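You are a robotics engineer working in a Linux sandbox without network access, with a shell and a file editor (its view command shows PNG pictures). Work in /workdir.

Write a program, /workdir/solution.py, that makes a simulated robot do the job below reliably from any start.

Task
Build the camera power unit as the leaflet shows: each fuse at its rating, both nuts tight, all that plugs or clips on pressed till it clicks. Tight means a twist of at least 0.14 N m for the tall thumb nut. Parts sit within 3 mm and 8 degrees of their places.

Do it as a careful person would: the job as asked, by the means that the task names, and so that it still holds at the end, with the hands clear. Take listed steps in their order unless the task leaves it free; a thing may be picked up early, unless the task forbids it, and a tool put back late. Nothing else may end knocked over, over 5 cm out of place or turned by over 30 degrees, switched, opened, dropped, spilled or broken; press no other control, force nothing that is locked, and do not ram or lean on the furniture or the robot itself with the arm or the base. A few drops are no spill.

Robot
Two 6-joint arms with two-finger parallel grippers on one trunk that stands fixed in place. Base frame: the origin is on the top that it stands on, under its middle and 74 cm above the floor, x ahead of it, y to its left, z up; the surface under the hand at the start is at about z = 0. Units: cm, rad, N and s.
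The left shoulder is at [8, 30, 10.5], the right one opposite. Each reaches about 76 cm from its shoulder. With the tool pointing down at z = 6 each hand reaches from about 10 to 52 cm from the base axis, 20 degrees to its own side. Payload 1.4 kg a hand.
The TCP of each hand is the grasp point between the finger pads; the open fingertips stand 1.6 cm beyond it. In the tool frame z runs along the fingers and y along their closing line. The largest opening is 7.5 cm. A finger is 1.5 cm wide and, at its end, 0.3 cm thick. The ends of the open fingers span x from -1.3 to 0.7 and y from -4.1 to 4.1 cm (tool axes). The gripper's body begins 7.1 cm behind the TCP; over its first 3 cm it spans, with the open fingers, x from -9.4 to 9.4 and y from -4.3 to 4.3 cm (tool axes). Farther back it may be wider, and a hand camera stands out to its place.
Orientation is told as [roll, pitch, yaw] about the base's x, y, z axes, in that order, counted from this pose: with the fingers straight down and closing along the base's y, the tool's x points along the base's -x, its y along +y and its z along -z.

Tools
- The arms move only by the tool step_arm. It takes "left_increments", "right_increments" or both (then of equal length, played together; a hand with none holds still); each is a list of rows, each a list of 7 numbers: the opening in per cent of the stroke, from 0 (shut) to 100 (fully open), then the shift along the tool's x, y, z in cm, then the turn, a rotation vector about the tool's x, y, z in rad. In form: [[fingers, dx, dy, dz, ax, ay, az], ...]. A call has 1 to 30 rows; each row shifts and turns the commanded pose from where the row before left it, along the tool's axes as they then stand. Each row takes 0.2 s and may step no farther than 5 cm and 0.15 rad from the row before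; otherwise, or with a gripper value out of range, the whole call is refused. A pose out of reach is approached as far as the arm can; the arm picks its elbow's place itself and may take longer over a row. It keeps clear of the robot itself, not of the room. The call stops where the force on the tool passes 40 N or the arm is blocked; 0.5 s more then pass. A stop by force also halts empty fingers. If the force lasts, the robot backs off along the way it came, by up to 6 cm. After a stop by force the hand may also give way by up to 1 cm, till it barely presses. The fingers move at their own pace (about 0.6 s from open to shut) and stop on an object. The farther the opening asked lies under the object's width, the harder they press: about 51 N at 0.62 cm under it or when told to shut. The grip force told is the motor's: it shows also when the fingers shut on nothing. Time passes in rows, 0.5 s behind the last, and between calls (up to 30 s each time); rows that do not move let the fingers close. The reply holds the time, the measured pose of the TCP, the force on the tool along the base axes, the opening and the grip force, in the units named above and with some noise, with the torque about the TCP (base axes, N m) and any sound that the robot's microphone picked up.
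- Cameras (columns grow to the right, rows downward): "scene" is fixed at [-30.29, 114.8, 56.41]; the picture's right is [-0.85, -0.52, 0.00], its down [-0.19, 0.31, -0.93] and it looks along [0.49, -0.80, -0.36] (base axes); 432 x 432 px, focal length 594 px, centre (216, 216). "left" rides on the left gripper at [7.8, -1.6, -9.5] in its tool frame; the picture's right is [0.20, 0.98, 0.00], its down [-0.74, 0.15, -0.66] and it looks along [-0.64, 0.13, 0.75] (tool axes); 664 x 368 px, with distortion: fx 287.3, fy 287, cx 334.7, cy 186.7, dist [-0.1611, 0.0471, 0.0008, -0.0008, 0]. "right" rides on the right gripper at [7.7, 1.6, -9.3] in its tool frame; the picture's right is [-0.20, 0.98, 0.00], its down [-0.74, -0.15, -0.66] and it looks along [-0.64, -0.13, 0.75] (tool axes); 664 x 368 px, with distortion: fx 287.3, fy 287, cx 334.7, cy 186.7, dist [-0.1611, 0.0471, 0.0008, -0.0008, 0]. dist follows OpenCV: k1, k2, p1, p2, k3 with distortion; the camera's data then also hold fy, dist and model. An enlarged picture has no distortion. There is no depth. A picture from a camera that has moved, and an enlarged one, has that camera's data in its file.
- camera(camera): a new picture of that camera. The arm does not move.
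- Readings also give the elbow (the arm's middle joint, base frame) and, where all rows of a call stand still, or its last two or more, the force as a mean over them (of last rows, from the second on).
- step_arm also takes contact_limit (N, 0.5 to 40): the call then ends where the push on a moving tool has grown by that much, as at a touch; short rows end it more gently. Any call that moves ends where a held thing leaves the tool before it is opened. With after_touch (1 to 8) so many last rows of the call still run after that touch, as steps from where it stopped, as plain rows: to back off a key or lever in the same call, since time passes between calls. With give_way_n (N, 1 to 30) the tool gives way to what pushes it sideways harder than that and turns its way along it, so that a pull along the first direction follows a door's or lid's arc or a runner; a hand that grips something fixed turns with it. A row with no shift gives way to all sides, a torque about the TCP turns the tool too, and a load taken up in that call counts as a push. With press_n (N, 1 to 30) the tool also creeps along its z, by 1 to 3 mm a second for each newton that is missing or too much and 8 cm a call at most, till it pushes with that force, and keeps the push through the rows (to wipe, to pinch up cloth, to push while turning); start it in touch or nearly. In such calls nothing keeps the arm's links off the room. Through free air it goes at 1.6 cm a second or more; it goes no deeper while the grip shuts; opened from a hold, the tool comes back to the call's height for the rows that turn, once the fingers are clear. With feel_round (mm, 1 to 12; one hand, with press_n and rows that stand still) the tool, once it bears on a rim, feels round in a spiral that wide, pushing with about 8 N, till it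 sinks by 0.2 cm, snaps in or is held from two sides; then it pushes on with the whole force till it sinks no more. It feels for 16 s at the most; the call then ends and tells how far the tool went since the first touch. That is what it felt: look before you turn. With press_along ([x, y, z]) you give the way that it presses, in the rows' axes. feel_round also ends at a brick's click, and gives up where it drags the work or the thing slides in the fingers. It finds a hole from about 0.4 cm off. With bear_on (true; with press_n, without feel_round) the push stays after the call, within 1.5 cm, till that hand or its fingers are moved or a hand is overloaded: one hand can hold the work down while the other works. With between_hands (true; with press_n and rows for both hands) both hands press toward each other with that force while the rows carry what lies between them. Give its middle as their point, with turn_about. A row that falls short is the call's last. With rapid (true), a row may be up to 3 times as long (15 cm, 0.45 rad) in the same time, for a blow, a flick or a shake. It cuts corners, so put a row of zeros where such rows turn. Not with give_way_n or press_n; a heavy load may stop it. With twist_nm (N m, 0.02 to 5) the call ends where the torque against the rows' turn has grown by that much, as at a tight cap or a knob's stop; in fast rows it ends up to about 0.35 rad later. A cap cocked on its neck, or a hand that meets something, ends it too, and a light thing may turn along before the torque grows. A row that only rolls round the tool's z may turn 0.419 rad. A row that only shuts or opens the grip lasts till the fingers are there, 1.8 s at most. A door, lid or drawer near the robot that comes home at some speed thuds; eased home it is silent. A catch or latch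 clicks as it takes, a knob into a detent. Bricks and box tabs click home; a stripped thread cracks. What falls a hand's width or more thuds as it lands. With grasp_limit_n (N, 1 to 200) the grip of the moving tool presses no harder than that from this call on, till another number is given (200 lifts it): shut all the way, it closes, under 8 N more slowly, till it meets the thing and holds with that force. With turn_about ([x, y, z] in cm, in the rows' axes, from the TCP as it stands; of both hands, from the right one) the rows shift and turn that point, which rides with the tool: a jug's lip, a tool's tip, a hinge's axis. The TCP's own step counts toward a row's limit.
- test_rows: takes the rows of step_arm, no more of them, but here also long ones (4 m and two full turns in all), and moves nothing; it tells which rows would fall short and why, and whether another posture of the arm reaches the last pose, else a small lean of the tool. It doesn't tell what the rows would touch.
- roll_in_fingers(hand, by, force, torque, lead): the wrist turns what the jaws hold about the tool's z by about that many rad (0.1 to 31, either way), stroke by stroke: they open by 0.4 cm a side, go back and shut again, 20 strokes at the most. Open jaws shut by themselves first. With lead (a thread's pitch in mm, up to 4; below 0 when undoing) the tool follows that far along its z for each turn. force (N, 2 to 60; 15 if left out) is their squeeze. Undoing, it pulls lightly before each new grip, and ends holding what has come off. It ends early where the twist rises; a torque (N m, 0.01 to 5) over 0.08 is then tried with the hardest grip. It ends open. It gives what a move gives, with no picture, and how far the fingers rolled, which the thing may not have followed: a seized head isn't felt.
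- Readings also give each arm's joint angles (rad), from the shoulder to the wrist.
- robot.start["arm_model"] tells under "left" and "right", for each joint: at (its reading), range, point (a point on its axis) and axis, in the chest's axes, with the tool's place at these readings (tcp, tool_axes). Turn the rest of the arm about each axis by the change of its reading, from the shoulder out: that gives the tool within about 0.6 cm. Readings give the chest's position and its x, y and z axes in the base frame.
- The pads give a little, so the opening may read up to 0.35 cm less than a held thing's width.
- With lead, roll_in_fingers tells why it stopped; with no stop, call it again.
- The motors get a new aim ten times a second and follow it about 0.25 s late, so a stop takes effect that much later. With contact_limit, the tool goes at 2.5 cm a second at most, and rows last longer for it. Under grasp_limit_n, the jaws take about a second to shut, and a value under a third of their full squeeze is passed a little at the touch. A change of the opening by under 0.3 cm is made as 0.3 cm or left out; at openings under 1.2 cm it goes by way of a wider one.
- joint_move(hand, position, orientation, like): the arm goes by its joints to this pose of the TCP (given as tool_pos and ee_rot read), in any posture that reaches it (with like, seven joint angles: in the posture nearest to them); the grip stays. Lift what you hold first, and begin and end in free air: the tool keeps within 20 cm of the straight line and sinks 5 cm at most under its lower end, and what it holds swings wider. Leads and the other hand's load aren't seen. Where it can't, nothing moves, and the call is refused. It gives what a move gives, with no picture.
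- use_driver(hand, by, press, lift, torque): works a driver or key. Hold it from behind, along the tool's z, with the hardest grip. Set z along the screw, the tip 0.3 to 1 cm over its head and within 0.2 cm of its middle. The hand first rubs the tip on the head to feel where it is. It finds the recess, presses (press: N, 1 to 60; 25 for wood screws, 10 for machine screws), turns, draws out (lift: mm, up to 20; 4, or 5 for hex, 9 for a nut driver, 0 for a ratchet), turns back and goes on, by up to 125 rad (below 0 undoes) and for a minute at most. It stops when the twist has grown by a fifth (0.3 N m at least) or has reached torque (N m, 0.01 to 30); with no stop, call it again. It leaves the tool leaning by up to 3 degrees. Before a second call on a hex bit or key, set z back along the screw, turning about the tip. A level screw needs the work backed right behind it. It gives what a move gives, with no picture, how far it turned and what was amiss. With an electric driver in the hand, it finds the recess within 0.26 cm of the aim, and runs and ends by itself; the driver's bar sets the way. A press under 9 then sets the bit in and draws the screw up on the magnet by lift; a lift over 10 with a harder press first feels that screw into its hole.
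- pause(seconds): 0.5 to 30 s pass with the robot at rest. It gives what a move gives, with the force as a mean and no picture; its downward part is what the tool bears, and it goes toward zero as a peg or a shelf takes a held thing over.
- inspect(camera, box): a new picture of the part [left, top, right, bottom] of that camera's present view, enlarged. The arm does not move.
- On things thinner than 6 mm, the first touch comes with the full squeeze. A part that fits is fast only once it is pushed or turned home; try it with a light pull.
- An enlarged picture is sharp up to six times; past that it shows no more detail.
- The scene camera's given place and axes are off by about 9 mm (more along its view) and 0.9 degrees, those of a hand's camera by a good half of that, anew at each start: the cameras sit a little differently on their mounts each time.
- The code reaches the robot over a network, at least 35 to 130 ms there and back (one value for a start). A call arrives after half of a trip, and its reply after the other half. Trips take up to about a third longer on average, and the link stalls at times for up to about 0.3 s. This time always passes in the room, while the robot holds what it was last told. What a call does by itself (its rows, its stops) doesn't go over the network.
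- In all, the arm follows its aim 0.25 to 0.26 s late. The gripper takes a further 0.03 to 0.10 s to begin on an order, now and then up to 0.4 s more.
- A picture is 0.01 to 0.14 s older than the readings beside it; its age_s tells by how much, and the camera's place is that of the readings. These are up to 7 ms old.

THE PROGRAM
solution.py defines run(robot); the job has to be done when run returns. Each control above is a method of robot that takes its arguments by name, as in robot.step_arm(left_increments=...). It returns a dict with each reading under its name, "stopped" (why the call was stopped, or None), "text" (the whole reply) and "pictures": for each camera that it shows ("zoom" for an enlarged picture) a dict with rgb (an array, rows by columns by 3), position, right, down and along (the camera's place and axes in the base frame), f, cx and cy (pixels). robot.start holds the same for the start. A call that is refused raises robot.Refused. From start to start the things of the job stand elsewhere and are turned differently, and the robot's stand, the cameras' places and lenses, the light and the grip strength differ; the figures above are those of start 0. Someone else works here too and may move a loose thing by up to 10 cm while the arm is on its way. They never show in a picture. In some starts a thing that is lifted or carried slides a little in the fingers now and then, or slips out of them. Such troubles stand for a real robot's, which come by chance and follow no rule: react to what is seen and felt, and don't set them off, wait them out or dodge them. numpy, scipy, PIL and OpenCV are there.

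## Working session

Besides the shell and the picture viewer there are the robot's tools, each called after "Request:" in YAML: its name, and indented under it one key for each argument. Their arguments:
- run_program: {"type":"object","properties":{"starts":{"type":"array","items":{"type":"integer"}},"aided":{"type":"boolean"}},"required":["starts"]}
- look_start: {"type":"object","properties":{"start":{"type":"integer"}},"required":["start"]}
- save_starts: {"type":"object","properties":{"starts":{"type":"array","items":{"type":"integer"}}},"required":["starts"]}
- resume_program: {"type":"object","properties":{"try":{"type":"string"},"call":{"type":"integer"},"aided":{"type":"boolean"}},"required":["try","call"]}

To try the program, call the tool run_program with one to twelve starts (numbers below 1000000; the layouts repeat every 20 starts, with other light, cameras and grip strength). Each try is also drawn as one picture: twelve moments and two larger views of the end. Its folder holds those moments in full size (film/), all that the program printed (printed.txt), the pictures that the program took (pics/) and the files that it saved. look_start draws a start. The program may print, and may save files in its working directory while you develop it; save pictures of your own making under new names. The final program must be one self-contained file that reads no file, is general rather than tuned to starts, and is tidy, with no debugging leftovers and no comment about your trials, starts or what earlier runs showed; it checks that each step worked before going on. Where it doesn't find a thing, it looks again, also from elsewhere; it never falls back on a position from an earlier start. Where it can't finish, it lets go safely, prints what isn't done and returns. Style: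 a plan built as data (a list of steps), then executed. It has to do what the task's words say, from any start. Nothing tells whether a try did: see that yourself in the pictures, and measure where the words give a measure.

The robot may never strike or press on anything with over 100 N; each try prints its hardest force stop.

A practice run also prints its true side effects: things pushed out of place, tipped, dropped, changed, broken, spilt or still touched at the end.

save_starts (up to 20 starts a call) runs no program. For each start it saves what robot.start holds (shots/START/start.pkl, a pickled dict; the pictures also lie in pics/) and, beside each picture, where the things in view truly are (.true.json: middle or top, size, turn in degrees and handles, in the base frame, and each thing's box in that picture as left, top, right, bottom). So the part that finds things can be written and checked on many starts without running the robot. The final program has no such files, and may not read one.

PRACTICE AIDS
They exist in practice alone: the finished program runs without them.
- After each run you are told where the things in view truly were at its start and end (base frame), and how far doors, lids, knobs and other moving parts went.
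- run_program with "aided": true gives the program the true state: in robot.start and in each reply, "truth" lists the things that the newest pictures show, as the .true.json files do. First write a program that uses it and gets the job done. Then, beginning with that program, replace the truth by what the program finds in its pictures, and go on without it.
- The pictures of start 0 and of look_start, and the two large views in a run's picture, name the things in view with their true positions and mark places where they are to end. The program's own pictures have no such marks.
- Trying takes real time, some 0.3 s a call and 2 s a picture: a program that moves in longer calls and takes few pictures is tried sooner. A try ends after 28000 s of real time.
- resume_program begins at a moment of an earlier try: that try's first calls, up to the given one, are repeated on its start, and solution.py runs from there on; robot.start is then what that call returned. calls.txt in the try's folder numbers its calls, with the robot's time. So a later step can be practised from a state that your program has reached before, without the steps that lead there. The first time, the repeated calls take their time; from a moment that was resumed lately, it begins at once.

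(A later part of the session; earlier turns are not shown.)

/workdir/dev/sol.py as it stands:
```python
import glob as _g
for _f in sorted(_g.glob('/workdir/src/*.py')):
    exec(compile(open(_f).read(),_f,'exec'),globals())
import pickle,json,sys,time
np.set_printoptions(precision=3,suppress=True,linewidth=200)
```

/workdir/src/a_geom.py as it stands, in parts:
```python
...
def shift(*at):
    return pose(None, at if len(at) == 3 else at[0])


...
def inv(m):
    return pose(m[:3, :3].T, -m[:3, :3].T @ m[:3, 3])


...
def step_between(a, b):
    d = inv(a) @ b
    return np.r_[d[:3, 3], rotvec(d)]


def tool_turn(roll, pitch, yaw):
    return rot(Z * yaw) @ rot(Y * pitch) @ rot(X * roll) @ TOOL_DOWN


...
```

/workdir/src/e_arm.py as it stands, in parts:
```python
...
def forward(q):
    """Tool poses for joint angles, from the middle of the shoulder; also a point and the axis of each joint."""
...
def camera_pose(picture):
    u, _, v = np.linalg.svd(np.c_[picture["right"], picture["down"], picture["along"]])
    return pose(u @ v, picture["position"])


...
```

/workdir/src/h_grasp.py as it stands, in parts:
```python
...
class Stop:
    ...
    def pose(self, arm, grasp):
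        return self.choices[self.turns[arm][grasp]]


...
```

View /workdir/v/a.png

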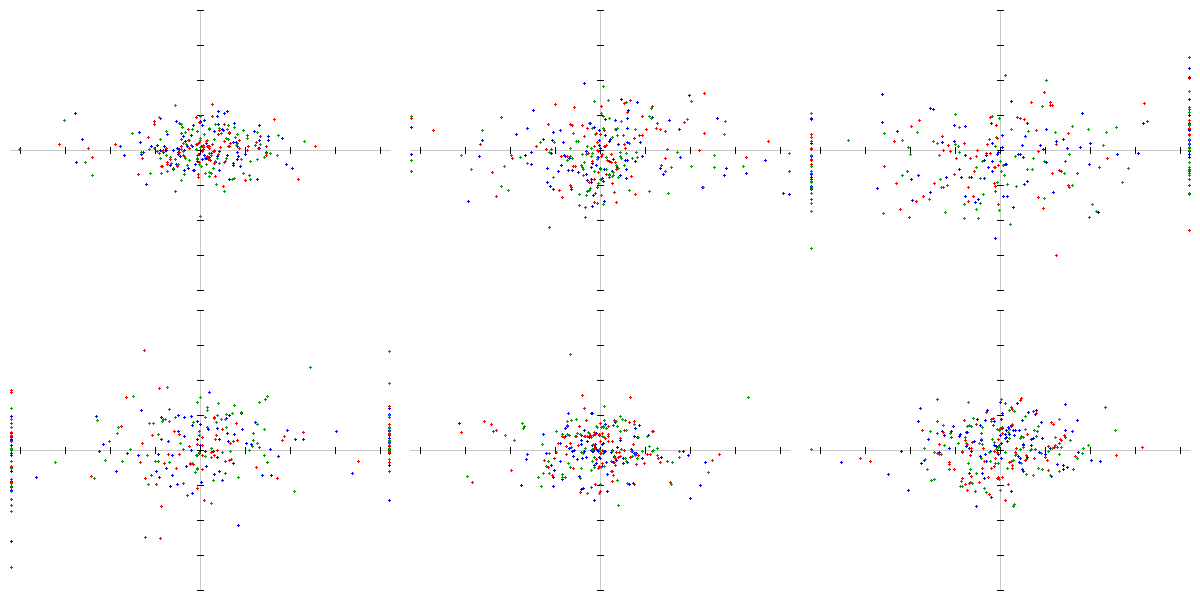

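```bash
cd /workdir; python3 - <<'E'
import pickle,glob,numpy as np
np.set_printoptions(precision=1,suppress=True,linewidth=200)
l=pickle.load(open(sorted(glob.glob('runs/016_*/log.pkl'))[1],'rb'))
pa=None
for r in l[:24]:
    print(r['s'],'want',((r['qd']-r['q0'])*1e3).round().astype(int),'did',((r['q']-r['q0'])*1e3).round().astype(int),'lead',((r['aim']-r['q'])*1e3).round().astype(int),(r['e']*10))
E
sed -n 1,12p runs/013_start7/calls.txt | cut -c1-200
```

```text
int want [ 5 -2 -3  9 -9  5] did [  7  -8   5   7 -15   9] lead [ 1 -2 -2  7 -4 -1] [-1.1 -1.2 -0.3]
int want [-2  6 -8  2  5 -4] did [-4  2 -2  2  3 -8] lead [ 3  2 -8  7 -1  3] [-0.4 -1.9 -0.3]
int want [ 2  4 -6  0  3  4] did [ 4 -1 -4  0 -1  1] lead [  1   7 -10   7   3   6] [-0.3 -0.4  0.8]
int want [  5   0  62 -59   3  10] did [  4   4  51 -50   3  13] lead [ 2  3  2 -3  3  3] [0.7 0.3 1.7]
int want [ 1 -4 11 -9  0 -3] did [  2  -1  10 -10   0   2] lead [ 1  0  3 -2  3 -2] [ 0.3  0.6 -0.4]
int want [ 0 -2  1  1  0 -4] did [ 0  1  1  0  0 -3] lead [ 1 -3  3  0  3 -3] [ 0.   0.4 -0.9]
int want [ -5  -5 -57  60   1  -6] did [ -2   0 -50  56   1  -4] lead [-2 -8 -5  3  3 -5] [-1.4  0.  -3.2]
int want [-3 -5 -8  4  0 -2] did [ -8 -11  -2   1   4  -7] lead [  2  -2 -10   6  -1  -1] [ 0.1 -1.1  0.3]
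int want [ 5  5 -5  3 -4  5] did [ 5  1 -8  4 -6  2] lead [ 2  2 -7  5  1  2] [0.5 0.1 1.8]
int want [ -7  10  54 -58   3  -4] did [ -3   6  45 -47   0   0] lead [-2  6  2 -5  3 -2] [-0.6  0.5  3.5]
int want [ -4   4   9 -11   2  -4] did [ -6   5   8 -12   6  -4] lead [ 0  5  3 -4 -1 -2] [ 0.4  0.4 -0.1]
int want [ 2 -1  1  1 -4  0] did [ 1  0  0  0 -2  1] lead [ 1  3  5 -3 -3 -3] [ 0.5  0.4 -0.2]
db want [  5 -12 -38  51  -2   3] did [  5 -11 -36  50  -2   3] lead [ 3 -5 -8  5 -4  5] [-0.2 -0.1 -0.7]
db want [ 0 -1 -2  1  0  0] did [ -2   0 -11   8   2   0] lead [ 4 -7  1 -2 -4  3] [0.7 0.3 1.9]
db want [ 2 -1  9 -7 -2  0] did [ 2 -2  5 -6  0  0] lead [ 4 -6 10 -5 -6  3] [0.4 0.7 1. ]
db want [ -5  13  47 -57  -1  -4] did [ -4  10  49 -56  -3  -4] lead [-3  7  4 -5 -2 -5] [-0.4 -0.7  0.3]
db want [ 0  3 -2 -1  2  0] did [ 0  3 -2  0  4 -2] lead [-2  7 -6 -3  2 -1] [-0.4  0.1 -0.1]
db want [ 0  0  0  0 -2  2] did [-2 -1  1 -1 -6  6] lead [ 0  3 -5 -2 -1  1] [ 0.4 -0.8 -0.1]
db want [  6 -13 -47  60   3   0] did [  6 -14 -47  63   3   2] lead [ 2 -3 -6  1  4 -2] [-0.5 -0.2  0.5]
db want [-1  1  0 -3  0 -2] did [-2  0  0 -5  4 -7] lead [ 3  5 -4 -2 -1 -1] [0.5 0.3 0.2]
db want [ 1  1  0  2 -3  4] did [ 2  1 -2  7 -6  9] lead [ 2  5 -2 -1 -2  0] [-0.5 -0.4  0.5]
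db want [  4  14  37 -54   2   0] did [  4  14  37 -53   6   0] lead [ 3  4  5 -5  0  0] [-0.7  0.1 -0.1]
db want [ 0  0 -1 -1 -4  0] did [-1  3 -9  1 -4 -1] lead [ 3 -1  2 -8 -4  2] [1.5 0.8 1.2]
db want [ 1 -3  8 -3  0  1] did [ 1 -1 12 -9 -2  1] lead [ 3 -6  3 -2  0  2] [ 0.7  0.1 -1.4]
1 3.0 s step_arm
2 3.0 s camera
3 7.2 s step_arm
4 7.3 s camera
5 10.8 s step_arm
6 12.8 s step_arm
7 12.9 s camera
8 15.1 s step_arm
9 15.2 s camera
10 16.9 s step_arm
11 17.0 s camera
12 17.2 s inspect
```

```bash
cd /workdir/dev; python3 - <<'E'
from sol import *
np.set_printoptions(precision=2)
D=[]
for s in range(20):
    st=pickle.load(open(f'../shots/{s}/start.pkl','rb'))
    for side in ('left','right'):
        m=st['arm_model'][side];foot=shift(np.array(st['chest position'])+np.array(m['point'][0])*(1,1,0))
        j=np.array(st[side+'_joint angles']);q=j[[0,1,3,4,5,6]]-[0,0,0,0,math.pi/2,0]
        read=pose(tool_turn(*st[side+'_ee_rot']),st[side+'_tool_pos'])
        T=foot@forward(q)[0]
        d=step_between(T,read);c=inv(T)@camera_pose(st['pictures'][side]);c2=inv(read)@camera_pose(st['pictures'][side])
        D.append(np.r_[d[:3]*10,d[3:]*1e3])
        if s<4: print(side,j,D[-1],st['chest position'],foot[:3,3])
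D=np.array(D);print(D[::2].mean(0),D[::2].std(0));print(D[1::2].mean(0),D[1::2].std(0))
print(st['left_joint angles'],st['left_ee_rot'],st['left_tool_pos'],st['pictures']['left']['position'],st['pictures']['left']['along'])
E
```

```text
left [0.01 0.45 0.   1.3  1.41 1.57 0.01] [ 0.32 -5.33  0.33 -0.98  1.62 -0.01] [-0.0, 0.01, 10.51] [ 6.   30.01 10.51]
right [0.01 0.46 0.   1.26 1.45 1.57 0.01] [ 0.21  0.87  0.36 -8.12  1.63  2.  ] [-0.0, 0.01, 10.51] [  6.   -29.99  10.51]
left [0.01 0.45 0.   1.31 1.4  1.57 0.01] [ 0.05 -5.38  0.22  0.08  0.63 -0.  ] [-0.01, 0.01, 10.51] [ 5.99 30.01 10.51]
right [ 0.01  0.46  0.    1.29  1.43  1.57 -0.01] [-0.36  1.47  0.5  -9.45  0.55  0.01] [-0.01, 0.01, 10.51] [  5.99 -29.99  10.51]
left [0.01 0.45 0.   1.31 1.4  1.57 0.01] [-0.2  -5.53  0.3  -0.89 -1.39 -4.  ] [-0.01, 0.0, 10.51] [ 5.99 30.   10.51]
right [0.01 0.46 0.   1.28 1.43 1.57 0.01] [  0.08   1.63   0.57 -10.04   2.63  -0.  ] [-0.01, 0.0, 10.51] [  5.99 -30.    10.51]
left [0.01 0.45 0.   1.37 1.35 1.57 0.01] [ 0.38 -4.94 -0.21 -0.92 -0.39 -2.  ] [0.0, -0.01, 10.5] [ 6.   29.99 10.5 ]
right [0.01 0.47 0.   1.28 1.43 1.57 0.01] [ -0.13   1.73   0.13 -10.06   0.63  -0.01] [0.0, -0.01, 10.5] [  6.   -30.01  10.5 ]
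[ 0.08 -5.3   0.13 -0.6   0.37 -1.85] [0.21 0.33 0.28 0.65 0.99 1.8 ]
[ 0.03  1.37  0.1  -8.75  0.37  0.3 ] [0.22 0.34 0.3  1.8  1.04 0.71]
[0.007, 0.45, 0.0, 1.333, 1.398, 1.566, 0.007] [-0.005, 0.04, 0.0] [39.35, 29.65, 11.16] [31.97 28.07 20.93] [ 0.61  0.13 -0.78]
```

```bash
cd /workdir; ls shots/3 shots/3/pics; python3 - <<'E'
import json
d=json.load(open('shots/3/pics/000_scene.true.json'))
for t in (d if isinstance(d,list) else d.get('things',d)): print(str(t)[:230])
E
head -c 1500 dev/poses.py; cat dev/t_find.py
```

```text
shots/3:
pics
start.pkl

shots/3/pics:
000_left.json
000_left.png
000_left.true.json
000_right.json
000_right.png
000_right.true.json
000_scene.json
000_scene.png
000_scene.true.json
{'name': 'supply module', 'centre': [53.4, 26.7, 2.2], 'size': [11.9, 5.1, 2.8], 'yaw': -172.0, 'tilt': 7, 'foot_top_z': [0.0, 4.4], 'box': [152, 100, 170, 137]}
{'name': 'standby block battery', 'centre': [45.5, -22.0, 3.5], 'size': [4.3, 9.7, 5.2], 'yaw': -90.0, 'tilt': 0, 'foot_top_z': [0.9, 6.1], 'box': [332, 112, 358, 155]}
{'name': 'purple blade fuse', 'centre': [26.3, 19.0, 1.2], 'size': [1.9, 0.6, 1.9], 'yaw': -45.0, 'tilt': 88, 'foot_top_z': [0.9, 1.5], 'box': [184, 209, 194, 218]}
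{'name': 'terminal block', 'centre': [13.3, 13.9, 0.6], 'size': [1.6, 1.2, 2.3], 'yaw': 120.0, 'tilt': 90, 'foot_top_z': [0.0, 1.3], 'box': [205, 258, 215, 269]}
{'name': 'red blade fuse', 'centre': [37.4, 36.8, 0.3], 'size': [1.9, 0.6, 1.9], 'yaw': -177.0, 'tilt': 88, 'foot_top_z': [0.0, 0.6]}
{'name': 'terminal block', 'centre': [18.5, 12.8, 0.6], 'size': [1.6, 1.2, 2.3], 'yaw': 155.0, 'tilt': 90, 'foot_top_z': [0.0, 1.3], 'box': [209, 238, 219, 247]}
{'name': 'grey blade fuse', 'centre': [36.0, 16.5, 1.9], 'size': [1.9, 0.6, 1.9], 'yaw': -90.0, 'tilt': 0, 'foot_top_z': [1.0, 2.9]}
{'name': 'terminal block', 'centre': [38.4, 22.0, 1.5], 'size': [1.6, 1.2, 2.3], 'yaw': 101.0, 'tilt': 90, 'foot_top_z': [0.9, 2.2], 'box': [172, 163, 180, 173]}
{'name': 'orange blade fuse', 'centre': [27.7, 25.0, 1.2], 'size': [1.9, 0.6, 1.9], 'yaw': -24.0, 'tilt': 88, 'foot_top_z': [0.9, 1.5], 'box': [161, 205, 170, 213]}
{'name': 'terminal block', 'centre': [48.5, 3.9, 1.5], 'size': [1.6, 1.2, 2.3], 'yaw': 154.0, 'tilt': 90, 'foot_top_z': [0.9, 2.2], 'box': [239, 126, 249, 135]}
{'name': 'fuse guard', 'centre': [42.4, -37.8, 1.6], 'size': [13.0, 1.5, 2.9], 'yaw': -161.0, 'tilt': 90, 'foot_top_z': [0.9, 2.4], 'box': [388, 124, 424, 170]}
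{'name': 'plug-in relay', 'centre': [35.5, -20.5, 3.0], 'size': [2.2, 2.8, 4.0], 'yaw': -90.0, 'tilt': 0, 'foot_top_z': [1.0, 5.0], 'box': [337, 162, 350, 178]}
{'name': 'round buzzer', 'centre': [42.2, -32.0, 1.9], 'size': [2.1, 2.1, 2.0], 'yaw': -112.0, 'tilt': 0, 'foot_top_z': [0.9, 2.9], 'box': [379, 141, 389, 151]}
{'name': 'tamper contact', 'centre': [29.7, -44.0, 0.6], 'size': [2.8, 1.2, 2.3], 'yaw': -25.0, 'tilt': 90, 'foot_top_z': [0.0, 1.2]}
{'name': 'tall thumb nut', 'centre': [49.0, 15.0, 2.9], 'size': [2.2, 2.2, 3.9], 'yaw': -90.0, 'tilt': 0, 'foot_top_z': [0.9, 4.8], 'box': [197, 121, 206, 134]}
{'name': 'tall thumb nut', 'centre': [41.6, 15.9, 1.8], 'size': [2.2, 2.2, 3.9], 'yaw': 28.0, 'tilt': 80, 'foot_top_z': [0.4, 3.3], 'box': [194, 149, 207, 164]}
import json,glob,collections
D=collections.defaultdict(list)
for s in range(20):
    seen={}
    for f in glob.glob(f'shots/{s}/pics/*.true.json'):
        d=json.load(open(f))
        for t in (d if isinstance(d,list) else d.get('things',d)): seen[(t['name'],tuple(t['centre']))]=t
    for t in seen.values():
        n=t['name'];n='fuse' if 'blade' in n else n
        z=t.get('foot_top_z',[0,0])
        D[n].append(f"{s}:({t['centre'][0]:.0f},{t['centre'][1]:.0f})t{t.get('tilt')}h{z[1]-z[0]:.1f}")
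for n,l in D.items(): print(n,len(l),' '.join(l));print()
from tools import *
V,D=loadviews(12)
L={}
for s,d in D['link'].items():
    L[s]=Linkage.__new__(Linkage);L[s].__dict__.update(d)
for v in V:
    o='left' if v.side=='right' else 'right'
    v.own=[(hand(round(v.gap,1),False),v.at@inv(L[v.side].mount())),(hand(7.5),L[o].tools(v.other[0]))]
W=[v for v in V if v.tag=='wide'];W=W[:4]+W[16:20]+[v for v in V if v.tag=='cal'][::3]
t=time.time();sc=Scene(all_parts());sc.scenery.append((TRUNK,shift(-36.5,-3,0)));sc.fixed.add(*sc.scenery[-1])
sc.find(W);print(time.time()-t)
for p in sc.parts: print(p.name,None if p.at is None else (p.middle,p.at[2,:3]))
print({(v.tag,tuple(v.c.round(1).tolist())) for v in V if hasattr(v,'c')})
for v in V[:2]:
    for k in range(3):
        import copy;w=copy.copy(v);e=pose(rot(RANDOM.normal(0,.05,3)),RANDOM.uniform(-5,5,3)*(1,1,.2));w.moved(e)
        turns = np.array([rot((x, y, z)) for x in (-0.1, 0, 0.1) for y in (-0.1, 0, 0.1) for z in (-0.15, 0, 0.15)])
        t=time.time();g=guesses([Clues(w,CHASSIS,CHASSIS.middle,11,[])],CHASSIS,turns,CHASSIS.middle,11,Relief([]));print(g[0][0],step_between(e,g[0][1]),time.time()-t)
```

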